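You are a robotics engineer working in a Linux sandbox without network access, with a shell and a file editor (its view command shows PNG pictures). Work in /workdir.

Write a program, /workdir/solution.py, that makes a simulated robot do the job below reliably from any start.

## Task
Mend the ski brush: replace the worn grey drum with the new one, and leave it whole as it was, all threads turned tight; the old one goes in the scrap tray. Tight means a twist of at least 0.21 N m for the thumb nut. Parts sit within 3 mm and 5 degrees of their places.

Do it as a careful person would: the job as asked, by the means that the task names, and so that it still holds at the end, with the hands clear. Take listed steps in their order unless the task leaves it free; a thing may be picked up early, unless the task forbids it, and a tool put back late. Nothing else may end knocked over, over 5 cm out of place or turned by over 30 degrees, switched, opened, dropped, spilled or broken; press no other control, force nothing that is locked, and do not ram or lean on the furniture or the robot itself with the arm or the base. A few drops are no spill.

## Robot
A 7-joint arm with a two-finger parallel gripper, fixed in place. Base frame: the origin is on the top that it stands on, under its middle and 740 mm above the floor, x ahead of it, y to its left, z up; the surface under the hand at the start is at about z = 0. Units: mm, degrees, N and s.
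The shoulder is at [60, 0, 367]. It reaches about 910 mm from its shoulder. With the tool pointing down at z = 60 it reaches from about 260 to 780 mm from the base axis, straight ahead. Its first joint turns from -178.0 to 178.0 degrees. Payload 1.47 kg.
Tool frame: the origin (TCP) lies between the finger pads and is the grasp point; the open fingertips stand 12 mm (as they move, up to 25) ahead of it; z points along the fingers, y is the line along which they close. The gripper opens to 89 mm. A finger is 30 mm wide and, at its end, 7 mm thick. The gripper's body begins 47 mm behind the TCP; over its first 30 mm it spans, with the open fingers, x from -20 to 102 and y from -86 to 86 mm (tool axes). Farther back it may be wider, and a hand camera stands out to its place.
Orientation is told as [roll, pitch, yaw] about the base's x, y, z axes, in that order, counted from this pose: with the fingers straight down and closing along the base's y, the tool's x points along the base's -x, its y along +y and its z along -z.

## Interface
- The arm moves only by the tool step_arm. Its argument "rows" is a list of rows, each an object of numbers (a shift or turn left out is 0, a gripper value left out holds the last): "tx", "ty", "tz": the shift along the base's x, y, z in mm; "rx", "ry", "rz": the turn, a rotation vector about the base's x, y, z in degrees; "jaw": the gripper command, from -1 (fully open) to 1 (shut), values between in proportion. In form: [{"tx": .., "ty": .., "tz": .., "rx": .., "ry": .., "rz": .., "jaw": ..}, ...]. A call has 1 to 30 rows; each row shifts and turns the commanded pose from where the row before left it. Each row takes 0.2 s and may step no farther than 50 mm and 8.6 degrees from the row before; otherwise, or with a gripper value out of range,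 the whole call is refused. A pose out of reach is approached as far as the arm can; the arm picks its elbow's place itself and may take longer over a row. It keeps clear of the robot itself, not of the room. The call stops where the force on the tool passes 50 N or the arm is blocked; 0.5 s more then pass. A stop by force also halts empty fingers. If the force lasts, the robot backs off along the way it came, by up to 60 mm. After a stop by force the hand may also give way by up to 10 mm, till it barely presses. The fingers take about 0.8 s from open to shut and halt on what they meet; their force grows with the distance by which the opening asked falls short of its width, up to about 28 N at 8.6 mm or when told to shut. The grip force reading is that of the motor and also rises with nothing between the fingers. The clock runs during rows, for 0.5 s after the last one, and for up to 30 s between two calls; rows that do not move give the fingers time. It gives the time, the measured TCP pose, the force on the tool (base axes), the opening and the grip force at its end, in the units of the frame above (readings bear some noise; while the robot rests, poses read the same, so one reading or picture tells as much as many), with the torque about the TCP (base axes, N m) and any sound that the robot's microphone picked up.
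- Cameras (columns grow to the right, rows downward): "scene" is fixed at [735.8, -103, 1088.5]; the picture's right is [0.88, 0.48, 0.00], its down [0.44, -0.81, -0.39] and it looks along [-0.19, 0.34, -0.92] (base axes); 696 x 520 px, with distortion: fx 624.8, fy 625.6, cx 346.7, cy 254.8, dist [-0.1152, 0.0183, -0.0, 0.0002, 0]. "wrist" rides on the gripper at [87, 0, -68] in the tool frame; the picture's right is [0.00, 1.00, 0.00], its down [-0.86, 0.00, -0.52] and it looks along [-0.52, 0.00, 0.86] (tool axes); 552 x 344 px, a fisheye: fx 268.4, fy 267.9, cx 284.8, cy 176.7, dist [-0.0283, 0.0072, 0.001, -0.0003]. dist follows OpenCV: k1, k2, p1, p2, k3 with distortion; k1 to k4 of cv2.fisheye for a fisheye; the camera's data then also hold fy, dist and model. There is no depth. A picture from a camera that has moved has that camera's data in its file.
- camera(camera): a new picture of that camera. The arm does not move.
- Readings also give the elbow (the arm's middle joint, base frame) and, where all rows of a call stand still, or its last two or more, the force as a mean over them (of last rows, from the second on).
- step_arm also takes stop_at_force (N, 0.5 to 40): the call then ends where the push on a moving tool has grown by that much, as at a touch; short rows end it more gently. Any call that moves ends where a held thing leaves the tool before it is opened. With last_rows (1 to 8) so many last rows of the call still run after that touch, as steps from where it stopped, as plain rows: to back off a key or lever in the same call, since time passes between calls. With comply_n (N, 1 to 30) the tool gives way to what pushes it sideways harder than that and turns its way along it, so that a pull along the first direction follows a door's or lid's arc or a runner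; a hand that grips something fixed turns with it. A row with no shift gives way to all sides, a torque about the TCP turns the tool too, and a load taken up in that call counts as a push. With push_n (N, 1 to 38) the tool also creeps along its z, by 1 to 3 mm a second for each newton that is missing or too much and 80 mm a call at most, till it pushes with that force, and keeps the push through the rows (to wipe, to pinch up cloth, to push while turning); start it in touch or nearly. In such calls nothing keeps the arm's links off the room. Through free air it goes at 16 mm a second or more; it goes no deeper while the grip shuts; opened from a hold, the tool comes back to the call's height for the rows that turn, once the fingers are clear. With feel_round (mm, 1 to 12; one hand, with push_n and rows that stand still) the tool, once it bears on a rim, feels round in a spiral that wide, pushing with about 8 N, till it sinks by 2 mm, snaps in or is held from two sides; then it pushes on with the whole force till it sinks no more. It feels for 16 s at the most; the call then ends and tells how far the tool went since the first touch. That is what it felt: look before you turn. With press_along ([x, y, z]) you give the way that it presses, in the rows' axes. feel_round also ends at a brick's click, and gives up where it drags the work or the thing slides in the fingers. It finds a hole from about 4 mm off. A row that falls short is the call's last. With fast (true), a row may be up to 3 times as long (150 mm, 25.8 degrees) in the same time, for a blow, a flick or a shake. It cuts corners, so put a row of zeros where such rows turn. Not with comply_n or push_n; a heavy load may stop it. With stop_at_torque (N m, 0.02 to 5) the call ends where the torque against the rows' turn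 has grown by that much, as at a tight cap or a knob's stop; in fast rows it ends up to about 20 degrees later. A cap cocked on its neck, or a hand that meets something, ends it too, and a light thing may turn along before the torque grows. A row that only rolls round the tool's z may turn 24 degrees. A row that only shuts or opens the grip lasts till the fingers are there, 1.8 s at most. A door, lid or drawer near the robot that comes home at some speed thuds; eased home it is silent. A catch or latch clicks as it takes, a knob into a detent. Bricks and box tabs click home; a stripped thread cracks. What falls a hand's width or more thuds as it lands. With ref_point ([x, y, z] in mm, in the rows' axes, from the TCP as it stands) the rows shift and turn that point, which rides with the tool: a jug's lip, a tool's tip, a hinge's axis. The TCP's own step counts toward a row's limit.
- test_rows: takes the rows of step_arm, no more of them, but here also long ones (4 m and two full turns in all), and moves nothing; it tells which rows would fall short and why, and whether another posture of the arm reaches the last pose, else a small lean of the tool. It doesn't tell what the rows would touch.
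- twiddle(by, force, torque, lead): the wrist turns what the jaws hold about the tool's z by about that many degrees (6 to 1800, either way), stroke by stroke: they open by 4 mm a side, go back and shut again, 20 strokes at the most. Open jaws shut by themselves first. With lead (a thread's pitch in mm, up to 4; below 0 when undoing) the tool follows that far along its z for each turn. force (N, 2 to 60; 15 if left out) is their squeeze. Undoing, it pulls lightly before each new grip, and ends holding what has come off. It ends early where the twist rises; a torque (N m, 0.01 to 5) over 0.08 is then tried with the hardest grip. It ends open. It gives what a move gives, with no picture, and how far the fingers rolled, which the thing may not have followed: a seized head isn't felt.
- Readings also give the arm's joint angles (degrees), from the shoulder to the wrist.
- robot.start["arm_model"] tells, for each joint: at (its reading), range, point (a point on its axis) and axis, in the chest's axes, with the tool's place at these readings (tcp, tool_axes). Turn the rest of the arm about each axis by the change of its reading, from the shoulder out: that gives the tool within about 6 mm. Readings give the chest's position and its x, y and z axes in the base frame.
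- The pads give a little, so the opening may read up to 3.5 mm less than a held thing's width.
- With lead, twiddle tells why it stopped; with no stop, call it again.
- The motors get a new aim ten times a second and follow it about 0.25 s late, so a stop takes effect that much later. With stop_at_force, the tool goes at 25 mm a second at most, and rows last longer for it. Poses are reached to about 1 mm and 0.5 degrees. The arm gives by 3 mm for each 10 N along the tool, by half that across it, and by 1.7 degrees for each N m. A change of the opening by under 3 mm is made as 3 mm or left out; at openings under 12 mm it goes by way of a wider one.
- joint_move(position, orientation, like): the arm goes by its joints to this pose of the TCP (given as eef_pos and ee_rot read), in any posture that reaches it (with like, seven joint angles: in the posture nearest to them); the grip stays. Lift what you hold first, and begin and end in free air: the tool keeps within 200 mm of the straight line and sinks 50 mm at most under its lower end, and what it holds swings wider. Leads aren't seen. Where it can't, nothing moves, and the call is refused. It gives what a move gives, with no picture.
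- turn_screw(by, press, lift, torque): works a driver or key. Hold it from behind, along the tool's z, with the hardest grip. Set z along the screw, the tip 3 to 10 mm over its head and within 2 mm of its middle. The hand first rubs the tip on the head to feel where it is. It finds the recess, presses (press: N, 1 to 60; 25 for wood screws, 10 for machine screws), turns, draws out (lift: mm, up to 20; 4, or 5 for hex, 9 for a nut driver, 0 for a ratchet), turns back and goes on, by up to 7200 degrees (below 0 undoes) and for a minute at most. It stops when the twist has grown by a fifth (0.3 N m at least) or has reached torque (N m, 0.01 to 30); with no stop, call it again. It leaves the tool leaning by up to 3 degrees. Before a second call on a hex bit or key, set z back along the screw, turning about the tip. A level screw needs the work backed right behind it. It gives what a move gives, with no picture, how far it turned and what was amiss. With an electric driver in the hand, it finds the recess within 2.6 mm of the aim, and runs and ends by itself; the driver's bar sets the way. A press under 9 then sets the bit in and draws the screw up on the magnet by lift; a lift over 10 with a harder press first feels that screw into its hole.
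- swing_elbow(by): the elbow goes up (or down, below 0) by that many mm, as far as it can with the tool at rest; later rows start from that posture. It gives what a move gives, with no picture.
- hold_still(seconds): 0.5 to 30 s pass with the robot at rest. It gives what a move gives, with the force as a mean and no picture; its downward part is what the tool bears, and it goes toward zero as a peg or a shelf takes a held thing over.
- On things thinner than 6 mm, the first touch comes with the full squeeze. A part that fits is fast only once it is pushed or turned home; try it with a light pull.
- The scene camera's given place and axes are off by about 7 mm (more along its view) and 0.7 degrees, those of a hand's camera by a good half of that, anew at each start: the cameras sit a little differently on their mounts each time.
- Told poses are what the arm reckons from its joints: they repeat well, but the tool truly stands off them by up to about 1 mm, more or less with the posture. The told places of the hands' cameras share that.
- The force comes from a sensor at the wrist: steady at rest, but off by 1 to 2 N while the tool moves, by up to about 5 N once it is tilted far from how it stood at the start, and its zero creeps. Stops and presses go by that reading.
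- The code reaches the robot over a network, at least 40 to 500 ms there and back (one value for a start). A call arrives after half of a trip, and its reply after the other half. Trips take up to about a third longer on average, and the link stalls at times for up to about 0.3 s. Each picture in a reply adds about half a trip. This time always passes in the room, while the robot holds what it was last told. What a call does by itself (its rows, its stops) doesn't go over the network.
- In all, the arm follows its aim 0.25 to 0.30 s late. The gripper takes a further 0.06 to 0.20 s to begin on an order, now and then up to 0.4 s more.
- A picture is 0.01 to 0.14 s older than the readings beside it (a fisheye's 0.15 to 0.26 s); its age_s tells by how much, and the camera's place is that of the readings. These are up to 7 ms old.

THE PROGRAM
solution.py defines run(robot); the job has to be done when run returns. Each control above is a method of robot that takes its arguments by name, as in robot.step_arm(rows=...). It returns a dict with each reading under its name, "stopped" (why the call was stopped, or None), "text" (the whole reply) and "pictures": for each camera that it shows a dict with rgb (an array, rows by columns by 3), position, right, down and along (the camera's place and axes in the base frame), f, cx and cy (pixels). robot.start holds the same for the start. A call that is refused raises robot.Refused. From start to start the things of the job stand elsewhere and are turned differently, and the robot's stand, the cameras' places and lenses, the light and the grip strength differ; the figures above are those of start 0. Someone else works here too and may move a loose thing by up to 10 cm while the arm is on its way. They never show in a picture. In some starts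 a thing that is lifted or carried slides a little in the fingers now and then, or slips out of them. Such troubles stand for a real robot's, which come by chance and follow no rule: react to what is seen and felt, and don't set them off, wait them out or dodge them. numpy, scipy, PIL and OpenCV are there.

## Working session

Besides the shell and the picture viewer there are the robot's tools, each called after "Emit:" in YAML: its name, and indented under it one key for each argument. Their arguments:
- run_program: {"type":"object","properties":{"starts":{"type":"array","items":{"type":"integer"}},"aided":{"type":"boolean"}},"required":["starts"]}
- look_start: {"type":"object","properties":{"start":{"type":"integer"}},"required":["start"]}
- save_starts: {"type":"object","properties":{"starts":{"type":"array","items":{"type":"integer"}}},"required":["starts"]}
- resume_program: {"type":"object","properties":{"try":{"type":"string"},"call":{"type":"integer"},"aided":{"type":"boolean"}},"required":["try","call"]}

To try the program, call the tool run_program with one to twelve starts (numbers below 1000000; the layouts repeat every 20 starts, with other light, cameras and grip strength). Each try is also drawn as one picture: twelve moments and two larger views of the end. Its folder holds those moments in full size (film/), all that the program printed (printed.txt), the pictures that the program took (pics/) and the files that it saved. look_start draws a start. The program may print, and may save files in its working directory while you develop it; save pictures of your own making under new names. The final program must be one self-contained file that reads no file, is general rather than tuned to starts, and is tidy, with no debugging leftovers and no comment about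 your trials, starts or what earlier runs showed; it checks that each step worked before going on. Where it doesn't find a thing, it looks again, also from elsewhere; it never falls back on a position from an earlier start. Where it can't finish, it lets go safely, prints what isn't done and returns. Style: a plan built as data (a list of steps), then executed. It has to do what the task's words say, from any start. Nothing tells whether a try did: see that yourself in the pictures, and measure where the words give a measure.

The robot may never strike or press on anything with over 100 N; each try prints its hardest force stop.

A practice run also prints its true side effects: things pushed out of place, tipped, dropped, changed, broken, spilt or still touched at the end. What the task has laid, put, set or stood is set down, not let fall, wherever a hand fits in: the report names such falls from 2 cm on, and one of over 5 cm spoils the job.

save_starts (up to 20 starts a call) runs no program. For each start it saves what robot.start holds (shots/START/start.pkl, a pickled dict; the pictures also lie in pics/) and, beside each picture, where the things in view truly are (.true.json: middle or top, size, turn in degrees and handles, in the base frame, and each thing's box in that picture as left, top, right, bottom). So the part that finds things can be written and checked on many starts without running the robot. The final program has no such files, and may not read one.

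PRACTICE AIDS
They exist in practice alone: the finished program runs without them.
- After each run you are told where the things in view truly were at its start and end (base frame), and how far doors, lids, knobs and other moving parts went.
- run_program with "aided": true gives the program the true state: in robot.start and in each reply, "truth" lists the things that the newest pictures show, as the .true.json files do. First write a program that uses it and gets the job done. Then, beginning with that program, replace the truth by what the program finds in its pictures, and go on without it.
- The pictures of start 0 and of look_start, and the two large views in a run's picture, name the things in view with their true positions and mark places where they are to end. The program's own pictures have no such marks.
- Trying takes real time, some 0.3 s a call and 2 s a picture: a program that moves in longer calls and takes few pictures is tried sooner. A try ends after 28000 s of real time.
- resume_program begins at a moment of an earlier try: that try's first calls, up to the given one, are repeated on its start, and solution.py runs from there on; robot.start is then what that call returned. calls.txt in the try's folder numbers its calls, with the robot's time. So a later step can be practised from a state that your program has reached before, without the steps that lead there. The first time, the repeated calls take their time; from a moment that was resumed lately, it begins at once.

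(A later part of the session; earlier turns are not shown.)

```bash
cd /workdir && ls && cat build.sh && cat ed.py && cat src/p1_model.py && cat src/p3_hand.py && cat src/p4_room.py
```

```text
build.sh
camlib.py
core.py
ed.py
kin.py
lg.sh
lg2.sh
lib0.py
lib1.py
maskview.py
mont.py
mounts.pkl
pics
runs
shots
solution.py
src
src_v012
start0
t1.py
t10.py
t11.py
t12.py
t13.py
t2.py
t3.py
t4.py
t5.py
t6.py
t7.py
t8.py
t9.py
v
#!/bin/bash
cd /workdir; cat src/p[1-9]_*.py > core.py
case "$1" in final) cp core.py solution.py;; *) cat core.py src/dev.py "$@" > solution.py;; esac
python -c "import ast;ast.parse(open('solution.py').read())"; wc -l core.py
def sub(f, a, b):
    f='/workdir/src/'+f
    s=open(f).read(); assert s.count(a)==1, (f, a, s.count(a)); open(f,'w').write(s.replace(a,b))
def span(f, a, b, new):
    f='/workdir/src/'+f
    s=open(f).read(); assert s.count(a)==1, (f,a,s.count(a)); i=s.index(a); j=s.index(b,i+1) if b else len(s)
    open(f,'w').write(s[:i]+new+s[j:])
M,V,H,R,J='p1_model.py','p2_view.py','p3_hand.py','p4_room.py','p5_job.py'
"""Mend the rotary ski brush: take it apart, scrap the worn drum, build it up with the new one.

Units are mm, degrees, N and N m, in the base frame. The job is the list PLAN at the end.
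"""
from contextlib import suppress
from dataclasses import dataclass, replace
from itertools import chain, combinations

import cv2
import numpy as np
from scipy import ndimage, optimize
from scipy.spatial.transform import Rotation

UP = np.array([0.0, 0.0, 1.0])


class Trouble(Exception):
    """A step did not work out; it may be tried again."""


def level(angle):
    """The level unit vector at this angle from the base's x."""
    return np.array([np.cos(np.radians(angle)), np.sin(np.radians(angle)), 0.0])


def turned(yaw, pitch=0.0):
    return Rotation.from_euler("yz", [pitch, yaw], degrees=True).as_matrix()


def wrap(angle, period=360.0):
    return (angle + period / 2) % period - period / 2


def at_height(point, z):
    return np.array([point[0], point[1], z], float)


def apart(a, b):
    """The level distance between two points."""
    return float(np.hypot(a[0] - b[0], a[1] - b[1]))


def cylinder(low, high, radius):
    rim = [radius * level(a) for a in range(0, 360, 15)]
    return np.array([p + z * UP for z in (low, high) for p in rim])


# ---------------------------------------------------------------- the brush and its parts

SHAFT_TIP = 192.0       # the shaft is a hexagon below, then round, then a threaded stud
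HEXAGON_TOP = 124.0
THREAD_START = 184.0    # height of the nut's foot where the thread takes it
PITCH = 1.25
BASE_RADIUS, BASE_HEIGHT = 55.0, 36.0
TIGHT = 0.21
TRAY_HALF, TRAY_RIM, TRAY_FLOOR = np.array([65.0, 60.0]), 26.0, 4.0
SLANT = 42.0            # the hand's tilt at which its body passes the shaft
SLIDE = 30.0            # how far a part can slide down in the fingers and still be held


@dataclass(frozen=True)
class Part:
    name: str
    shape: tuple        # coaxial cylinders (from, to, radius), from the foot up
    seat: float         # height of its foot on the shaft
    hold: float         # height of the TCP over its foot
    tilt: float         # the hand's tilt when it is put on or taken off
    colour: str         # of its upper face
    leans: tuple        # angles from upright at which it can rest
    hexagon: bool = False

    @property
    def height(self):
        return self.shape[-1][1]

    @property
    def radius(self):
        return max(radius for _, _, radius in self.shape)

    @property
    def width(self):
        return 2 * self.shape[-1][2]

    @property
    def reversible(self):
        return len(self.shape) == 1

    def swing(self, lean):
        """The angle from a toppled rest to the next more upright one."""
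        return lean - self.leans[self.leans.index(lean) - 1]

    def pieces(self):
        return [cylinder(*c) for c in self.shape]


DRUM = ((0.0, 42.0, 27.5),)
OLD = Part("worn drum", DRUM, 40.0, 33.0, SLANT, "grey", (0, 90), hexagon=True)
NEW = replace(OLD, name="new drum", colour="red")
WHITE = replace(OLD, name="white drum", colour="blue", seat=82.0)
GRIP = Part("grip", ((0.0, 4.0, 27.0), (4.0, 52.0, 13.7)), 124.0, 36.0, 0.0, "black", (0, 106, 180))
NUT = Part("thumb nut", ((0.0, 3.0, 9.5), (3.0, 18.0, 15.7)), 176.0, 27.0, 0.0, "yellow", (0, 90, 180))
SHAFT = Part("shaft", ((0.0, OLD.seat, 26.0), (OLD.seat, SHAFT_TIP, 8.0)), 0.0, 0.0, 0.0, "steel", (0,))


@dataclass(frozen=True)
class Rest:
    """How a part rests: its middle, and the heading toward which its top leans, and how far."""
    middle: np.ndarray
    lean: float = 0.0
    heading: float = 0.0
    corner: float = None    # heading of a corner of its bore, where that was seen

    def body(self, part):
        axes = turned(self.heading, self.lean)
        return [(p - part.height / 2 * UP) @ axes.T + self.middle for p in part.pieces()]

    def bottom(self, part):
        return np.vstack(self.body(part))[:, 2].min()

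    def top(self, part):
        return np.vstack(self.body(part))[:, 2].max()

    def agrees(self, other):
        return (self.lean == other.lean and apart(self.middle, other.middle) < 5
                and abs(wrap(self.heading - other.heading, 180)) * (self.lean % 180 > 0) < 20
                and (self.corner is None) == (other.corner is None))

    def mean(self, other):
        corner = None if self.corner is None else self.corner + wrap(other.corner - self.corner, 60) / 2
        heading = self.heading + wrap(other.heading - self.heading, 180) / 2
        return Rest((self.middle + other.middle) / 2, self.lean, heading, corner)


def resting(part, point, floor=0.0, lean=0.0, heading=0.0):
    return Rest(at_height(point, floor - Rest(np.zeros(3), lean).bottom(part)), lean, heading)


@dataclass(frozen=True)
class Tray:
    middle: np.ndarray
    heading: float

    def rim(self, count=1):
        corners = TRAY_HALF * [(1, 1), (-1, 1), (-1, -1), (1, -1), (1, 1)]
        flat = np.vstack([np.linspace(a, b, count, endpoint=False) for a, b in zip(corners, corners[1:])])
        return flat @ turned(self.heading)[:, :2].T + at_height(self.middle, TRAY_RIM)

    def body(self):
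        return [np.vstack([self.rim(4), self.rim(4) - TRAY_RIM * UP])]

    def holds(self, point):
        local = (point - self.middle) @ turned(self.heading)
        return bool(np.all(np.abs(local[:2]) < TRAY_HALF - 15))


# ---------------------------------------------------------------- the hand

FINGERS_DOWN = np.diag([-1.0, 1.0, -1.0])
WIDEST = 88.8
ROW_KEYS = ("tx", "ty", "tz", "rx", "ry", "rz")


def bearing(point):
    """The heading of a point from the arm's first joint."""
    return np.degrees(np.arctan2(point[1], point[0] - 60.0))


@dataclass(frozen=True, eq=False)
class Pose:
    """The TCP, the heading in which the hand camera looks, and the fingers' tilt toward that heading."""
    point: np.ndarray
    yaw: float
    tilt: float = 0.0

    @property
    def axes(self):
        return turned(self.yaw, -self.tilt) @ FINGERS_DOWN

    @property
    def turn(self):
        """The yaw counted from the arm's bearing; the wrist allows nearly 0 to 360."""
        return self.yaw - bearing(self.point)

    @property
    def strain(self):
        """How much the tilt bends the wrist toward its ends, from 0 to 1."""
        return abs(np.sin(np.radians(self.tilt))) * np.cos(np.radians(self.turn)) ** 2

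    def at(self, z):
        return replace(self, point=at_height(self.point, z))

    def differs(self, other):
        return np.abs([*(self.point - other.point), self.yaw - other.yaw, self.tilt - other.tilt]).max() > 0.2

    def steps_to(self, goal, step, turn):
        """Evenly spaced poses up to the goal, no more than step and turn apart."""
        shift, yaw, tilt = goal.point - self.point, goal.yaw - self.yaw, goal.tilt - self.tilt
        count = int(np.ceil(max(np.linalg.norm(shift) / step, np.hypot(yaw, tilt) / turn, 1)))
        return [Pose(self.point + s * shift, self.yaw + s * yaw, self.tilt + s * tilt)
                for s in np.arange(1, count + 1) / count]


def facing(point, yaw, tilt=0.0):
    """The pose with this heading, wound into the wrist's range."""
    return Pose(point, bearing(point) + (yaw - bearing(point)) % 360, tilt)


class Hand:
    """Moves the arm, and keeps track of the commanded pose and of the part in the fingers."""

    def __init__(self, robot):
        self.robot, self.load, self.gripped = robot, None, 0.0
        self.point, self.axes = np.zeros(3), FINGERS_DOWN
        self._read(robot.start, 1.0)

    @property
    def pose(self):
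        guess = bearing(self.point) + 180 - self.reading["joint angles"][6]
        yaw = guess + wrap(np.degrees(np.arctan2(-self.axes[0, 1], self.axes[1, 1])) - guess)
        return Pose(self.point, yaw, np.degrees(np.arctan2(self.axes[:, 2] @ level(yaw), -self.axes[2, 2])))

    @property
    def holding(self):
        return self.load is not None and self.reading["opening"] > 0.6 * self.gripped

    @property
    def twist(self):
        return self.reading["moment"][2]

    @property
    def wound(self):
        """Whether the wrist has swung over into a posture in which it turns less freely."""
        _, _, _, _, roll, bend, _ = self.reading["joint angles"]
        return bend < 0 or abs(roll) > 80

    def _read(self, reply, trust):
        """Take a reply, and draw the commanded pose toward the measured one by this share."""
        self.reading = reply
        measured = Rotation.from_euler("xyz", reply["ee_rot"], degrees=True).as_matrix() @ FINGERS_DOWN
        error = Rotation.from_matrix(measured @ self.axes.T).as_rotvec()
        self.axes = Rotation.from_rotvec(trust * error).as_matrix() @ self.axes
        self.point = self.point + trust * (np.array(reply["eef_pos"]) - self.point)

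    def _rows(self, poses, step, turn):
        last, axes, rows = self.pose, self.axes, []
        for goal in poses:
            for pose in last.steps_to(goal, step, turn):
                spin = Rotation.from_matrix(pose.axes @ axes.T).as_rotvec(degrees=True)
                rows.append(np.r_[pose.point - last.point, spin])
                last, axes = pose, pose.axes
        return rows

    def _send(self, rows, **guard):
        """Run the rows; True if the guard ended them. Any other stop is trouble."""
        rows = np.reshape(rows, (-1, 6))
        rows[:, :3] = np.diff(np.round(np.cumsum(rows[:, :3], axis=0), 1), axis=0, prepend=0)  # shifts go in tenths
        for index in range(0, len(rows), 30):
            batch = rows[index:index + 30]
            reply = self.robot.step_arm(rows=[dict(zip(ROW_KEYS, row.tolist())) for row in batch], **guard)
            stop, shift = reply["stopped"] or "", batch[:, :3].sum(0)
            if "row's line" in stop:
                shift *= (reply["eef_pos"] - self.point) @ shift / (shift @ shift)
            self.point = self.point + shift
            for row in batch:
                self.axes = Rotation.from_rotvec(row[3:], degrees=True).as_matrix() @ self.axes
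            astray = np.linalg.norm(reply["eef_pos"] - self.point) > 8 + 0.4 * np.linalg.norm(reply["wrist_force"])
            self._read(reply, 1.0 if astray or (stop and "row's line" not in stop) else 0.08)
            if self.load and not self.holding:
                raise Trouble(f"the {self.load.name} slipped out of the fingers")
            if guard and "asked" in stop:
                return True
            if stop or astray:
                raise Trouble(f"the arm did not get there: {stop or 'out of reach'}")
        return False

    def move(self, poses):
        poses = [pose for last, pose in zip([self.pose] + poses, poses) if pose.differs(last)]
        self._send(self._rows(poses, 45.0, 7.5))

    def reaches(self, poses):
        rows = self._rows(poses, 300.0, 60.0)
        reply = self.robot.test_rows(rows=[dict(zip(ROW_KEYS, row.tolist())) for row in rows])
        return "would fall short" not in reply["text"]

    def unfold(self, pose):
        """Go by the joints, through free air, into a posture with the elbow up."""
        orientation = Rotation.from_matrix(pose.axes @ FINGERS_DOWN).as_euler("xyz", degrees=True)
        like = [float(bearing(pose.point)), 0, 0, 115, 0, 70, float(180 - pose.turn)]
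        reply = self.robot.joint_move(position=pose.point.tolist(), orientation=orientation.tolist(), like=like)
        self.point, self.axes = pose.point, pose.axes
        self._read(reply, float(np.linalg.norm(reply["eef_pos"] - pose.point) > 3))

    def feel(self, z, force, step=4.0):
        """Go straight up or down to z; True if a push of this force ended that sooner."""
        rise = z - self.point[2]
        count = max(int(np.ceil(abs(rise) / step)), 1)
        return self._send([np.array([0, 0, rise / count, 0, 0, 0])] * count, stop_at_force=force)

    def feel_round(self):
        """Press down lightly and circle till what is held sinks over what it bears on."""
        self._read(self.robot.step_arm(rows=[{}] * 2, push_n=8, feel_round=5, press_along=[0, 0, -1]), 1.0)

    def roll(self, angle, step=20.0, lead=0.0, **guard):
        """Turn the upright hand, anticlockwise from above, following a thread of this lead."""
        count = max(int(np.ceil(abs(angle) / step)), 1)
        return self._send([np.array([0, 0, lead / 360, 0, 0, 1]) * angle / count] * count, **guard)

    def rest(self):
        """Let the arm settle; the mean force on the tool."""
        self._read(self.robot.hold_still(seconds=0.5), 0.0)
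        return np.array(self.reading["wrist_force"])

    def open(self, width):
        self.load, width = None, min(width, WIDEST)
        if abs(self.reading["opening"] - width) > 3:
            self._read(self.robot.step_arm(rows=[{"jaw": 1 - 2 * width / WIDEST}]), 0.0)

    def shut_on(self, part, least, most):
        self._read(self.robot.step_arm(rows=[{"jaw": 1.0}, {}]), 0.0)
        self.gripped = self.reading["opening"]
        if not least < self.gripped < most:
            raise Trouble(f"the fingers missed the {part.name}")
        self.load = part


# ---------------------------------------------------------------- the bench and what stands on it

WORK_RADIUS = 540.0     # round the brush; all beyond counts as taken
TALL = 270.0            # the height allowed for things that are no part of the job
WALL_TINT = 0.05        # the wooden wall is ruddier than the bench by more than this
CELL = 2.0

# The open hand as balls (x, y, z, radius) in the tool's axes: fingers, knuckles, body, camera, wrist.
BALLS = np.array([(x, y, z, 12) for x in (-5, 5) for y in (-44, 44) for z in (-10, 8)]
                 + [(0, y, -42, 20) for y in (-66, 66)]
                 + [(5, y, -76, 30) for y in (-30, 0, 30)]
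                 + [(x, y, -90, 22) for x in (50, 84) for y in (-10, 10)]
                 + [(-38, 0, -108, 28), (90, 0, -120, 26)]
                 + [(0, 0, -z, 56) for z in (130, 180, 230, 280)], float)


class Room:
    """Where the bench is bare, and the things on it as upright posts (x, y, radius, top)."""

    def __init__(self, brush, tray, rests, views):
        self.brush, self.tray, self.rests = brush, tray, rests
        x, y = np.meshgrid(*[np.arange(-WORK_RADIUS - 40, WORK_RADIUS + 40, CELL)] * 2)
        ground, radius = brush + np.dstack([x, y, 0 * x]), np.hypot(x, y)
        bare = np.linalg.norm((ground - rests[NEW].middle)[..., :2], axis=-1) < NEW.radius + 15
        excess = np.zeros(x.shape)
        for view in views:
            bare |= view.sample((view.wood | view.red) & view.open_field(), ground) > 0.9
            wood = view.sample(view.wood & view.open_field(), ground) > 0.9
            tint = view.sample(view.ruddiness, ground)
            excess += wood * (tint - np.median(tint[wood & (radius < 300)]) - WALL_TINT)
        wall = ndimage.binary_opening((excess > 0) & (radius > 350), iterations=10)
        labels, _ = ndimage.label(~ndimage.binary_opening(~bare | wall, iterations=5, border_value=1))
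        taken = labels != np.bincount(labels[labels > 0]).argmax()
        self.origin, self.bare = ground[0, 0], ~taken
        tall = ((taken & (radius > BASE_RADIUS + 20)) | (radius > WORK_RADIUS))[::6, ::6]
        self.fixed = np.array([(*p[:2], 8.0, TALL) for p in ground[::6, ::6][tall]])

    def posts(self, but):
        posts = [(*p[:2], 6.0, TRAY_RIM) for p in self.tray.rim(10)]
        posts += [(*rest.middle[:2], part.radius + 8 * bool(rest.lean), rest.top(part))
                  for part, rest in self.rests.items() if part is not but and not self.on_shaft(rest.middle)]
        if but is not SHAFT:
            posts += [(*self.brush[:2], BASE_RADIUS, BASE_HEIGHT), (*self.brush[:2], OLD.radius, SHAFT_TIP + 12)]
        return np.vstack([self.fixed, posts])

    def on_shaft(self, point):
        return apart(point, self.brush) < 15

    def _spans(self, centres, but):
        """The level distances from these points to the posts' sides, and the posts' tops."""
        posts = self.posts(but)
        return np.linalg.norm(centres[:, None, :2] - posts[:, :2], axis=-1) - posts[:, 2], posts[:, 3]

    def space(self, point, but):
        """The free width of bench round a point."""
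        return self._spans(point[None], but)[0].min()

    def gap(self, pose, but):
        """The least distance between the hand and the things round it."""
        centres = pose.point + BALLS[:, :3] @ pose.axes.T
        spans, tops = self._spans(centres, but)
        return (np.hypot(np.maximum(spans, 0), np.maximum(centres[:, 2:] - tops, 0)) - BALLS[:, 3:]).min()

    def lowest(self, pose, load=None, margin=14.0):
        """The least height of the TCP at which the hand and its load pass over everything."""
        offsets, radii = BALLS[:, :3] @ pose.axes.T, BALLS[:, 3:] + margin
        spans, tops = self._spans(pose.point + offsets, load)
        heights = tops + np.sqrt(np.maximum(radii ** 2 - np.maximum(spans, 0) ** 2, 0)) - offsets[:, 2:]
        least = heights[spans < radii].max(initial=60.0)
        if load:
            spans, tops = self._spans(pose.point[None], load)
            least = max(least, tops[spans[0] < load.radius + 2 * margin].max(initial=5.0) + load.hold + SLIDE)
        return least

    def unexplained(self, view, but):
        """The pixels that would show bare bench or the tray if this part were not there."""
        known, pixels = view.open_field(), np.indices(view.wood.shape)[::-1].transpose(1, 2, 0)
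        for z in (0.0, 35.0):
            x, y, _ = np.float32((view.on_plane(pixels, z) - self.origin) / CELL).transpose(2, 0, 1)
            known &= cv2.remap(self.bare.astype(np.uint8), x, y, cv2.INTER_NEAREST) > 0
        bodies = [piece + self.brush for piece in SHAFT.pieces()]
        bodies += [piece for part, rest in self.rests.items() if part is not but for piece in rest.body(part)]
        return known & (view.silhouette(bodies) == 0)
```

```bash
cd /workdir && cat src/p5_job.py | head -330
```

```text
# ---------------------------------------------------------------- the job

OVERVIEW = 400.0        # height of the TCP for a look over the bench
TURNS = range(60, 301, 10)
STROKE = (30.0, 330.0)  # the hand's turns between which the wrist rolls the nut
REACH = (300.0, 700.0)  # distances from the base's axis at which the upright hand turns freely
LEAST_HOLD = 31.0       # height of the TCP at which a slanted hand just clears the bench


def first(candidates):
    return next((c for c in candidates if c), None)


def within_reach(point):
    distance = apart(point, (0, 0))
    return at_height(point * np.clip(distance, *REACH) / distance, point[2])


def all_round(point, tilt):
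    return [Pose(point, bearing(point) + turn, tilt) for turn in TURNS]


def swing_holds(part, rest):
    """The slanted holds from which the hand can swing a toppled part to its next more upright rest."""
    rise = max(LEAST_HOLD + rest.bottom(part) - rest.middle[2], 0)
    spacing = 15 if rest.lean == 180 else 180 if part.reversible else 360
    for heading in rest.heading + np.arange(0, 360 if rest.lean else 0, spacing):
        point = rest.middle + min(16, 30 - rise) * level(heading) + rise * UP
        yield facing(point, heading, 45 - part.swing(rest.lean))
        yield facing(point, heading + 180, 45)


class Job:
    def __init__(self, robot):
        self.robot, self.hand, self.room = robot, Hand(robot), None
        self.mount = np.zeros(6)
        self.seated = {OLD, WHITE, GRIP, NUT}
        self.scrapped = False   # whether the worn drum was last let go on the tray's floor
        self.corner = None      # heading of a corner of the shaft's hexagon, once known

    # ------------------------------------------------------------ looking

    def look(self):
        self.hand.rest()
        return View(self.robot.camera(camera="wrist")["pictures"]["wrist"], self.mount)

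    def look_from_scene(self):
        return View(self.robot.camera(camera="scene")["pictures"]["scene"])

    def brush_guesses(self):
        """Places where a brush seems to stand: first in the start's pictures, then looking round."""
        for picture in self.robot.start["pictures"].values():
            yield from find_brushes(View(picture))
        for heading in (0, 45, 90, -45, -90):
            self.hand.unfold(Pose(450 * level(heading) + OVERVIEW * UP, heading + 180))
            yield from find_brushes(self.look()) + find_brushes(self.look_from_scene())

    def overviews(self, point):
        """Pictures of the bench round a point, from high up and from all sides."""
        for turn in (320, 225, 135, 40):
            self.travel(facing(at_height(point, OVERVIEW), bearing(point) + turn))
            yield self.look()

    def survey(self, _):
        """Find the brush, calibrate the hand camera on its nut, and map the bench."""
        self.mount, self.room = np.zeros(6), None
        for guess in self.brush_guesses():
            self.hand.unfold(Pose(guess + OVERVIEW * UP, bearing(guess) + 320))
            hole = find_nut_hole(self.look(), guess)
            views = list(self.overviews(guess if hole is None else hole))
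            holes = [find_nut_hole(view, guess) for view in views]
            if any(hole is not None for hole in holes):
                break
        else:
            raise Trouble("the brush is not to be found")
        over = at_height(np.mean([hole for hole in holes if hole is not None], axis=0), TALL + 10)
        for turn, ahead in ((70, 0), (125, 50), (180, 0), (235, 50), (290, 50)):
            self.travel(facing(over + ahead * level(bearing(over) + turn), bearing(over) + turn))
            views.append(self.look())
            holes.append(find_nut_hole(views[-1], over))
        sightings = [(view, hole) for view, hole in zip(views, holes) if hole is not None]
        mount, hole, miss = calibrate(sightings)
        if len(sightings) < 4 or miss > 2.0:
            raise Trouble("the looks at the nut do not agree")
        for view in views:
            view.remount(mount)
        brush = at_height(hole, 0)
        tray = first(find_tray(view) for view in views)
        drums = (find_part(view, NEW, brush, view.open_field(), tray) for view in views if tray)
        drum = first(d for d in drums if d and d.corner is not None)
        if not drum:
            raise Trouble("the tray or the new drum is not in sight")
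        rests = {part: resting(part, brush, part.seat) for part in self.seated}
        self.mount, self.room = mount, Room(brush, tray, {**rests, NEW: drum}, views)

    def spot(self, part, view, near):
        self.room.tray = find_tray(view, self.room.tray.middle) or self.room.tray
        return find_part(view, part, near, self.room.unexplained(view, part), self.room.tray)

    def examine(self, part, point):
        """The part's rest near a point, from close looks on two sides that agree; None if it is not there."""
        start = np.clip(self.hand.pose.turn % 180, 60, 120) + 180 * (self.hand.pose.turn > 180)
        seen, misses = [], 0
        self.hand.open(WIDEST)
        for turn in start + np.array([0, 180, 90, 135, 45, 0]) * np.sign(180 - start):
            yaw = bearing(point) + turn
            pose = facing(within_reach(at_height(point + (-20 if part is NUT else 45) * level(yaw), 130)), yaw)
            pose = pose.at(max(pose.point[2], self.room.lowest(pose)))
            if not self.hand.reaches([pose]):
                continue
            self.travel(pose)
            rest = self.spot(part, self.look(), point)
            if rest is None:
                misses += 1
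                if misses > len(seen) + 1:
                    break
                continue
            point = rest.middle
            for other in seen[::-1]:
                if rest.agrees(other):
                    return rest.mean(other)
            seen.append(rest)
        return first(rest for rest, other in combinations(seen, 2) if apart(rest.middle, other.middle) < 15)

    def part_guesses(self, part):
        """Places where a part may be: where it was last, then where wider looks show it."""
        near = self.room.rests[part].middle
        yield near
        round_brush = [self.room.brush + 180 * level(bearing(self.room.brush) + a) for a in (90, 270)]
        for view in chain([self.look_from_scene()], *map(self.overviews, [self.room.brush, *round_brush])):
            rest = self.spot(part, view, near)
            if rest:
                yield rest.middle

    def find(self, part):
        """How a part rests now, on the shaft or on the bench."""
        rests = self.room.rests
        self.unwind()
        if part in self.seated:
            return rests[part]
        if apart(rests[part].middle, self.room.brush) < BASE_RADIUS:
            top = self.feel_stack(part.seat + part.height / 2)
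            if top:
                rests[part] = resting(part, self.room.brush, top - part.height)
                return rests[part]
        rest = first(self.examine(part, guess) for guess in self.part_guesses(part))
        if not rest:
            raise Trouble(f"the {part.name} is not to be found")
        if part is NUT and rest.lean == rests[part].lean and abs(wrap(rest.heading - rests[part].heading)) > 90:
            rest = replace(rest, heading=rest.heading + 180)    # its outline hardly tells the nut's ends apart
        rests[part] = rest
        return rest

    def feel_stack(self, lowest):
        """The height of the top of what is on the shaft, by fingers astride it; None if it is under lowest."""
        tips = 28.3
        self.hand.open(20.0)
        pose = self.at_shaft(lowest + tips, SLANT)
        self.travel(pose.at(SHAFT_TIP + GRIP.height + tips))
        touched = self.hand.feel(lowest + tips, 6.0, 5.0)
        top = self.hand.point[2] - tips if touched else None
        self.hand.move([pose.at(SHAFT_TIP + tips + 20)])
        return top

    def in_seat(self, part):
        top = self.feel_stack(part.seat + part.height / 2)
        return top is not None and top < part.seat + part.height + 3

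    # ------------------------------------------------------------ choosing poses and going there

    def travel(self, goal):
        """Go to a pose, no higher on the way than is needed to pass over things."""
        path = [self.hand.pose] + self.hand.pose.steps_to(goal, 30.0, 7.0)
        if self.room:
            needs = ndimage.maximum_filter1d([self.room.lowest(pose, self.hand.load) for pose in path], 3)
            needs = np.maximum(needs, [pose.point[2] for pose in path])
            heights = np.minimum(np.maximum.accumulate(needs), np.maximum.accumulate(needs[::-1])[::-1])
            path = [pose.at(z) for pose, z in zip(path, heights)] + [goal]
        self.hand.move(path)

    def unwind(self):
        """Bring a wound wrist back to its usual posture, high over the bench."""
        if self.hand.wound:
            self.travel(replace(self.hand.pose, point=within_reach(at_height(self.hand.point, OVERVIEW))))
            self.hand.unfold(Pose(self.hand.point, bearing(self.hand.point) + 180))

    def best(self, poses, but, least=8.0):
        """The roomiest and handiest of these poses that the arm reaches, or None."""
        now = self.hand.pose

        def cost(entry):
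            gap, pose = entry
            return 12 * pose.strain + 0.03 * abs(pose.turn - now.turn) - min(gap, 40)

        ranked = sorted(((self.room.gap(pose, but), pose) for pose in poses), key=cost)
        clear = [pose for gap, pose in ranked if gap >= least and 20 < pose.turn < 340]
        return first(pose for pose in clear[:12] if self.hand.reaches([pose.at(pose.point[2] + 120), pose]))

    def at_shaft(self, z, tilt, yaws=None):
        point = at_height(self.room.brush, z)
        poses = all_round(point, tilt) if yaws is None else [facing(point, yaw, tilt) for yaw in yaws]
        pose = self.best(poses, SHAFT, -20.0)
        if not pose:
            raise Trouble("the hand has no room at the shaft")
        return pose

    def parking(self, part, z, tilt, suits=None):
        """A pose that sets a part down on a free piece of bench, among those that suit."""
        points = [self.room.brush + r * level(a) + z * UP for r in (130, 170, 210, 250) for a in range(0, 360, 12)]
        points = [point for point in points if 330 < apart(point, (0, 0)) < 620]
        points.sort(key=lambda p: 0.2 * apart(p, self.room.brush) + 0.05 * apart(p, self.hand.point)
                    - min(self.room.space(p, part), 115))
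        pose = first(self.best(filter(suits, all_round(point, tilt)), part, 20.0) for point in points[:20])
        if not pose:
            raise Trouble(f"there is no room to set the {part.name} down")
        return pose

    # ------------------------------------------------------------ handling parts

    def grasp(self, part, rest, pose, widths=None):
        """Lower the open fingers round a part and shut them."""
        self.hand.open(WIDEST if widths else 2 * part.radius + 30)
        self.travel(pose.at(rest.top(part) + 40))
        if not self.room.on_shaft(rest.middle):
            view = self.look()
            if view.share(view.yellow if part is NUT else ~view.wood, rest.body(part)) < 0.45:
                raise Trouble(f"the {part.name} is no longer where it was seen")
        if self.hand.feel(pose.point[2], 6.0, 5.0) and self.hand.point[2] > pose.point[2] + 4:
            raise Trouble(f"the fingers met something over the {part.name}")
        self.hand.shut_on(part, *(widths or (part.width - 5, part.width + 3)))
        self.seated.discard(part)

    def lift(self, part):
        """Draw the held part straight up, off the shaft if it is on it."""
        on_shaft = self.room.on_shaft(self.hand.point)
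        clear = max(SHAFT_TIP + part.hold + 5, self.hand.point[2] + 15) if on_shaft else self.hand.point[2] + 15
        if all(self.hand.feel(clear, force, 5.0) for force in (12.0, 18.0, 24.0)):
            self.release(part, resting(part, self.hand.point, self.hand.point[2] - part.hold))
            raise Trouble(f"the {part.name} is caught")

    def release(self, part, rest):
        self.room.rests[part] = rest
        self.hand.open(self.hand.gripped + 24)
        self.hand.move([self.hand.pose.at(max(rest.top(part), self.hand.point[2]) + 40)])

    def set_down(self, part, pose, rest):
        """Lower the held part till it bears on the bench or the tray, and let go."""
        self.travel(pose.at(pose.point[2] + SLIDE + 5))
        if not self.hand.feel(pose.point[2] - 15, 5.0, 3.0):
            raise Trouble(f"nothing bears the {part.name}")
        self.release(part, rest)

    def park(self, part):
        pose = self.parking(part, part.hold, self.hand.pose.tilt)
        self.set_down(part, pose, resting(part, pose.point))
        return pose

    def grasp_anyhow(self, part, rest):
        """Take a part however it rests: from straight above, or aslant where the arm does not reach so."""
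        over_rim = TRAY_RIM + 24 if part.hexagon and self.room.tray.holds(rest.middle) else 0
        point = at_height(rest.middle, max(rest.middle[2] + 6, rest.top(part) - 18, NUT.hold, over_rim))
        across = [facing(point, rest.heading + a) for a in (0, 180)] if rest.lean % 180 else []
        aslant = [Pose(at_height(point, max(point[2], LEAST_HOLD)), bearing(point) + 180, t) for t in (-30, 30, -50)]
        pose = (self.best(across, part, 0.0) or self.best(all_round(point, 0.0), part, -40.0)
                or self.best(aslant, part, -40.0))
        if not pose:
            raise Trouble(f"the {part.name} is out of reach")
        self.grasp(part, rest, pose, (12.0, 75.0))
        return pose

    def put_right(self, part, rest):
        """Move a part that rests awkwardly to a free piece of bench, and swing it up if there is room for that."""
        pose = self.best(swing_holds(part, rest), part, 5.0)
        if pose:
            self.grasp(part, rest, pose)
            z, tilt = max(part.hold, LEAST_HOLD), 90 - part.swing(rest.lean) - pose.tilt
            lean, heading = rest.lean - part.swing(rest.lean), 180 * (pose.tilt > 0)
        else:
            pose = self.grasp_anyhow(part, rest)
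            z, tilt, lean, heading = pose.point[2], pose.tilt, rest.lean, rest.heading - pose.yaw
        self.lift(part)

        def rest_at(place):
            return resting(part, place.point, 0.0, lean, place.yaw + heading)

        def leaves_room(place):
            return any(h.strain < 0.3 and self.room.gap(h, part) > 20 for h in swing_holds(part, rest_at(place)))

        place = self.parking(part, z, tilt, leaves_room if lean else None)
        self.set_down(part, place, rest_at(place))

    def fetch(self, part, rest=None):
        """Get a part into the fingers, upright and at its usual hold; its rest and the hand's pose."""
        for _ in range(6):
            rest = rest or self.find(part)
            z = rest.bottom(part) + part.hold
            if self.room.on_shaft(rest.middle):
                pose = self.at_shaft(z, part.tilt)
            else:
                pose = rest.lean == 0 and self.best(all_round(at_height(rest.middle, z), part.tilt), part)
            if pose:
                self.grasp(part, rest, pose)
                return rest, pose
            self.put_right(part, rest)
            rest = None
        raise Trouble(f"the {part.name} does not stand free")

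    def lower(self, part, seat):
        """Lower the held part down the shaft, feeling for the way in; the height of its foot, had it not slid."""
        hand, goal = self.hand, seat + part.hold - 6
        yaw, twists, searches = hand.pose.yaw, [10, -10, 20, -20, 30], 2
        while hand.feel(goal, 10.0, 3.0 if part is NUT else 5.0):
            if hand.point[2] - part.hold > SHAFT_TIP - 4 and searches:
                searches -= 1
                hand.feel_round()
                continue
            if seat + 3 < hand.point[2] - part.hold < THREAD_START:
                hand.feel(goal - 10, 24.0, 3.0)
            if hand.point[2] - part.hold < min(seat + SLIDE + 2, SHAFT_TIP - 4):
                break
            if not (part.hexagon and twists and hand.point[2] - part.hold < THREAD_START):
                raise Trouble(f"the {part.name} does not go down the shaft")
            hand.move([hand.pose.at(max(hand.point[2], HEXAGON_TOP + part.hold) + 3)])
            hand.move([replace(hand.pose, yaw=yaw + twists.pop(0))])
        return hand.point[2] - part.hold

    def centre(self):
        """Turn the held drum to either end of its play on the hexagon, and back to the middle."""
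        ends = []
        for angle in (20, -25):
```

```bash
cd /workdir && cat src/p5_job.py | tail -n +331; cat src/dev.py; cat src/x_drop.py
```

```text
            self.hand.roll(angle, 1.0, stop_at_torque=0.12)
            ends.append(self.hand.pose.yaw)
        self.hand.move([replace(self.hand.pose, yaw=np.mean(ends))])

    def carry_to_shaft(self, part, seat, yaws=None):
        self.lift(part)
        pose = self.at_shaft(seat + part.hold, part.tilt, yaws)
        self.travel(pose.at(SHAFT_TIP + part.hold + SLIDE))

    def on_thread(self):
        """Whether the held nut resists a light pull; if it does not, it stays drawn up."""
        pose, before = self.hand.pose, self.hand.rest()
        self.hand.move([pose.at(pose.point[2] + 4)])
        holds = self.hand.rest()[2] - min(before[2], 0) < -3.0
        if holds:
            self.hand.move([pose])
        return holds

    def unscrew(self):
        """Turn the held nut off its thread, stroke by stroke."""
        for _ in range(14):
            self.hand.roll(STROKE[1] - self.hand.pose.turn, lead=PITCH)
            if not self.on_thread():
                return
            self.regrip(STROKE[0])

    def regrip(self, turn):
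        """Let go of the nut, roll the hand to this turn and take it again; the empty hand's twist reading."""
        self.hand.open(NUT.width + 13)
        self.hand.roll(turn - self.hand.pose.turn)
        self.hand.move([replace(self.hand.pose, point=at_height(self.room.brush, self.hand.point[2]), tilt=0.0)])
        idle = self.hand.twist
        self.hand.shut_on(NUT, NUT.width - 5, NUT.width + 3)
        return idle

    def tighten(self):
        """Turn the nut on by small steps; whether its twist came to read well over the mark."""
        idle = self.regrip(270.0)
        for _ in range(40):
            self.hand.roll(-2.0)
            if self.hand.twist - idle > 1.7 * TIGHT:
                return True
        return False

    def recover(self):
        """After trouble: note where a part fell, or set down what is still held."""
        hand, part = self.hand, self.hand.load
        if part and hand.holding:
            self.lift(part)
            self.park(part)
        elif part:
            self.room.rests[part] = resting(part, hand.point)
        hand.open(WIDEST)
        if self.room:
            hand.move([hand.pose.at(max(hand.point[2] + 10, self.room.lowest(hand.pose)))])

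    # ------------------------------------------------------------ the steps

    def take_off(self, part):
        """Take a part off the shaft and leave it on a free piece of bench."""
        rest, was_seated = self.find(part), part in self.seated
        if not self.room.on_shaft(rest.middle):
            if self.room.space(rest.middle, part) < 70:
                self.put_right(part, rest)
            return
        _, taken = self.fetch(part, rest)
        if part is NUT:
            self.unscrew()
        self.lift(part)
        parked = self.park(part)
        if part.hexagon and was_seated:
            corner = self.find(part).corner
            self.corner = None if corner is None else corner - parked.yaw + taken.yaw

    def scrap(self, part):
        """Set the part down in the tray, unless a look shows that it stands where it was set."""
        for _ in range(4):
            rest = self.find(part)
            if self.scrapped and self.room.tray.holds(rest.middle):
                return
            self.scrapped = False
            pose = self.fetch(part, rest)[1] if self.room.on_shaft(rest.middle) else self.grasp_anyhow(part, rest)
            self.lift(part)
            place = self.over_tray(part, pose.point[2] - rest.bottom(part) + TRAY_FLOOR, pose.tilt)
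            self.set_down(part, place, resting(part, place.point, TRAY_FLOOR, rest.lean))
            self.scrapped = True
        raise Trouble(f"the {part.name} is not in the tray")

    def over_tray(self, part, z, tilt):
        """Carry the held part over the tray and see that the tray is still there; the pose to set it down in."""
        for _ in range(3):
            tray = self.room.tray
            pose = self.best(all_round(at_height(tray.middle, z), tilt), part, -10.0)
            if not pose:
                raise Trouble("the hand has no room at the tray")
            self.travel(pose.at(z + 110))
            self.room.tray = find_tray(self.look(), tray.middle) or tray
            if apart(self.room.tray.middle, tray.middle) < 15:
                return pose
        raise Trouble("the tray does not keep its place")

    def put_on(self, part):
        rest, pose = self.fetch(part)
        if not self.room.on_shaft(rest.middle):
            keyed = part.hexagon and self.corner is not None and rest.corner is not None
            yaws = pose.yaw + self.corner - rest.corner + np.arange(0, 360, 60) if keyed else None
            self.carry_to_shaft(part, part.seat, yaws)
        foot = self.lower(part, part.seat)
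        if part.hexagon:
            self.centre()
        if part.hexagon and rest.corner is not None:
            self.corner = rest.corner + self.hand.pose.yaw - pose.yaw
        self.release(part, resting(part, self.room.brush, part.seat))
        if abs(foot - part.seat) > 3 and not self.in_seat(part):
            raise Trouble(f"the {part.name} is not in its seat")
        self.seated.add(part)

    def screw_on(self, nut):
        rest, _ = self.fetch(nut)
        if not self.room.on_shaft(rest.middle):
            self.carry_to_shaft(nut, THREAD_START, [bearing(self.room.brush) + STROKE[1]])
            self.lower(nut, THREAD_START)
            self.hand.move([self.hand.pose.at(self.hand.point[2] - 1)])
        for stroke in range(14):
            if self.hand.roll(STROKE[0] - self.hand.pose.turn, 15.0, PITCH, stop_at_torque=0.1) and self.tighten():
                break
            if stroke == 1 and not self.on_thread():
                raise Trouble("the thread does not take the nut")
            self.regrip(STROKE[1])
        else:
            raise Trouble("the nut does not come tight")
        self.release(nut, resting(nut, self.room.brush, nut.seat))
        if not self.in_seat(nut):
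            self.take_off(nut)
            raise Trouble("the nut came tight before it was down")
        self.seated.add(nut)

    def withdraw(self, _):
        self.hand.open(WIDEST)
        self.travel(replace(self.hand.pose, tilt=0.0).at(OVERVIEW))


PLAN = [
    ("find the brush, the tray and the new drum", Job.survey, None),
    ("unscrew the thumb nut", Job.take_off, NUT),
    ("take off the grip", Job.take_off, GRIP),
    ("take off the white drum", Job.take_off, WHITE),
    ("put the worn drum in the scrap tray", Job.scrap, OLD),
    ("put on the new drum", Job.put_on, NEW),
    ("put on the white drum", Job.put_on, WHITE),
    ("put on the grip", Job.put_on, GRIP),
    ("screw the thumb nut on tight", Job.screw_on, NUT),
    ("see that the worn drum is still in the tray", Job.scrap, OLD),
    ("take the hand away", Job.withdraw, None),
]
ATTEMPTS = 7


def run(robot):
    job = Job(robot)
    for index, (words, step, part) in enumerate(PLAN):
        for attempt in range(ATTEMPTS):
            try:
                if attempt:
                    job.recover()
                step(job, part)
                break
            except (Trouble, robot.Refused) as trouble:
                print(f"{words}: {trouble}")
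        else:
            with suppress(Trouble, robot.Refused):
                job.recover()
                job.withdraw(None)
            print("Not done:", "; ".join(words for words, _, _ in PLAN[index:]))
            return
    print("The brush is mended and the worn drum is in the scrap tray.")


# ================================================================ development harness (not in the final file)
import sys as _sys, time as _time, pickle as _pickle, traceback as _tb, functools as _ft
np.set_printoptions(precision=1, suppress=True, linewidth=220)
_real_run = run
_NAMES = {'thumb nut': 'nut', 'brush grip': 'grip', 'white nylon drum': 'white', 'worn grey drum': 'old', 'new drum': 'new'}
_LOG = open('log.txt', 'w')
_S = dict(n=0, depth=0, t=0, pic=0)
def _log(*a): print('  ' * _S['depth'], *a, file=_LOG, flush=True)
def _truth(r):
    return ' '.join(f"{_NAMES[t['name']]}{t['centre']}y{t.get('yaw')}t{t.get('tilt')}" for t in r.get('truth') or [] if t['name'] in _NAMES)
class _Proxy:
    def __init__(s, rb): s._rb = rb; s.start = rb.start; s.Refused = rb.Refused
    def __getattr__(s, name):
        def call(**k):
            _S['n'] += 1
            try: r = getattr(s._rb, name)(**k)
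            except s.Refused as e:
                _log('#', _S['n'], name, 'REFUSED', e, k); raise
            o = {a: b for a, b in k.items() if a != 'rows'}
            if 'rows' in k: o['n'] = len(k['rows'])
            if name == 'camera':
                _S['pic'] += 1; _log('#', _S['n'], 'camera', k['camera'], 'pic', _S['pic'], _truth(r))
            elif name == 'test_rows':
                if 'would fall short' in r['text']: _log('#', _S['n'], 'test', r['text'][:200])
            else:
                _S['t'] = r['time_s']
                _log('#', _S['n'], name[:5], o, 't', r['time_s'], r['eef_pos'], r['ee_rot'], 'F', r['wrist_force'], 'Mz', r['moment'][2], 'op', r['opening'], 'J', [round(j) for j in r['joint angles']], (r['stopped'] or '')[:110])
                if 'feel_round' in k: _log(r['text'])
                if 'sound' in r['text'] or 'heard' in r['text']: _log('   SOUND', [l for l in r['text'].split('\n') if 'sound' in l or 'heard' in l])
            return r
        return call
def _fmt(x):
    if isinstance(x, Part): return x.name
    if isinstance(x, Pose): return f'Pose({x.point} d{x.turn:.0f} t{x.tilt:.0f})'
    if isinstance(x, Rest): return f'Rest({x.middle} l{x.lean} h{x.heading:.0f} c{x.corner if x.corner is None else round(x.corner, 1)})'
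    if isinstance(x, tuple): return '(' + ', '.join(map(_fmt, x)) + ')'
    if isinstance(x, (View, Job)): return ''
    if isinstance(x, float): return f'{x:.1f}'
    return str(x)[:80]
def _trace(f, quiet=False):
    @_ft.wraps(f)
    def g(*a, **k):
        if not quiet: _log('>', f.__name__, *map(_fmt, a))
        _S['depth'] += 1
        try: r = f(*a, **k)
        except Exception as e:
            _S['depth'] -= 1; _log('<!', f.__name__, repr(e)); raise
        _S['depth'] -= 1
        if r is not None or quiet: _log('<', f.__name__, _fmt(r))
        return r
    return g
for _n in ('find', 'examine', 'feel_stack', 'grasp', 'lift', 'release', 'set_down', 'grasp_anyhow', 'centre', 'put_right', 'unscrew', 'lower', 'recover', 'over_tray', 'carry_to_shaft'):
    if hasattr(Job, _n): setattr(Job, _n, _trace(getattr(Job, _n)))
for _n in ('tighten', 'spot', 'on_thread', 'parking', 'at_shaft'):
    if hasattr(Job, _n): setattr(Job, _n, _trace(getattr(Job, _n), True))
calibrate = _trace(calibrate, True)
_PARTS = {p.name: p for p in (OLD, NEW, WHITE, GRIP, NUT)}
def _dump(job, name):
    if not job.room: return
    room = dict(job.room.__dict__); room['rests'] = {p.name: r.__dict__ for p, r in room['rests'].items()}; room['tray'] = room['tray'].__dict__
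    _pickle.dump(dict(room=room, mount=job.mount, seated=[p.name for p in job.seated], corner=job.corner, point=job.hand.point, axes=job.hand.axes, n=_S['n']), open(name, 'wb'))
def _load(robot, name):
    d = _pickle.load(open(name, 'rb')); job = Job(robot); job.mount = d['mount']; job.corner = d['corner']; job.seated = {_PARTS[n] for n in d['seated']}
    job.hand.point, job.hand.axes = d['point'], d['axes']; job.room = Room.__new__(Room); job.room.__dict__.update(d['room'])
    job.room.rests = {_PARTS[n]: Rest(**r) for n, r in d['room']['rests'].items()}; job.room.tray = Tray(**d['room']['tray']); _S['n'] = d['n']
    return job
def _saving(k, f):
    def g(job, part):
        if ('saved', k) not in _S: _S['saved', k] = 1; _dump(job, f'state{k}.pkl'); _log('STEP', k, 'after call', _S['n'])
        return f(job, part)
    return g
PLAN[:] = [(w, _saving(k, _trace(s)), p) for k, (w, s, p) in enumerate(PLAN)]
def run(robot):
    t0 = _time.process_time()
    try: _real_run(_Proxy(robot))
    except Exception:
        _log(_tb.format_exc()); print('CRASH', _tb.format_exc()[-400:])
    print('t', _S['t'], 'calls', _S['n'], 'pics', _S['pic'], 'cpu', round(_time.process_time() - t0))

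# ---- fault injection: let go of held parts on the way
_rng = None
_left = {}
_plain_move = Hand.move
def _dropping_move(self, poses):
    part = self.load
    key = (part and part.name, _S.get('step'))
    if part and len(poses) > 3 and _left.setdefault(key, int(_rng.random() < _P)) > 0:
        _left[key] -= 1
        rows = self._rows([p for l, p in zip([self.pose] + poses, poses) if p.differs(l)], 45.0, 7.5)
        heights = self.point[2] + np.cumsum([r[2] for r in rows])
        weights = np.where(heights > 150, 2.0, 1.0); weights[-1] = 0
        k = _rng.choice(len(rows), p=weights / weights.sum())
        if k: self._send(rows[:k])
        _log('INJECT drop', part.name, self.point)
        try:
            self.robot.step_arm(rows=[{**dict(zip(ROW_KEYS, (0.4 * rows[k]).tolist())), 'jaw': 1 - 2 * min(self.gripped + 12, 88) / WIDEST}] * 2 + [{}] * 2)
        except self.robot.Refused: pass
        self._read(self.robot.step_arm(rows=[{'jaw': 1.0}, {}]), 1.0)
        if not self.holding:
            print('injected', part.name, 'z', round(self.point[2]))
            raise Trouble('dropped')
    _plain_move(self, poses)
Hand.move = _dropping_move
def _stepping(k, f):
    def g(job, part):
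        _S['step'] = k
        if k == 5 and _S['nocorner'] and 'done5' not in _S: job.corner = None; _S['done5'] = 1; print('corner forgotten')
        return f(job, part)
    return g
PLAN[:] = [(w, _stepping(k, s), p) for k, (w, s, p) in enumerate(PLAN)]
_P = 0.75
_dev_run = run
def run(robot):
    global _rng
    _rng = np.random.default_rng(int(robot.start['pictures']['scene']['rgb'][::7, ::7].sum()))
    _S['nocorner'] = _rng.random() < 0.6
    _dev_run(robot)
```

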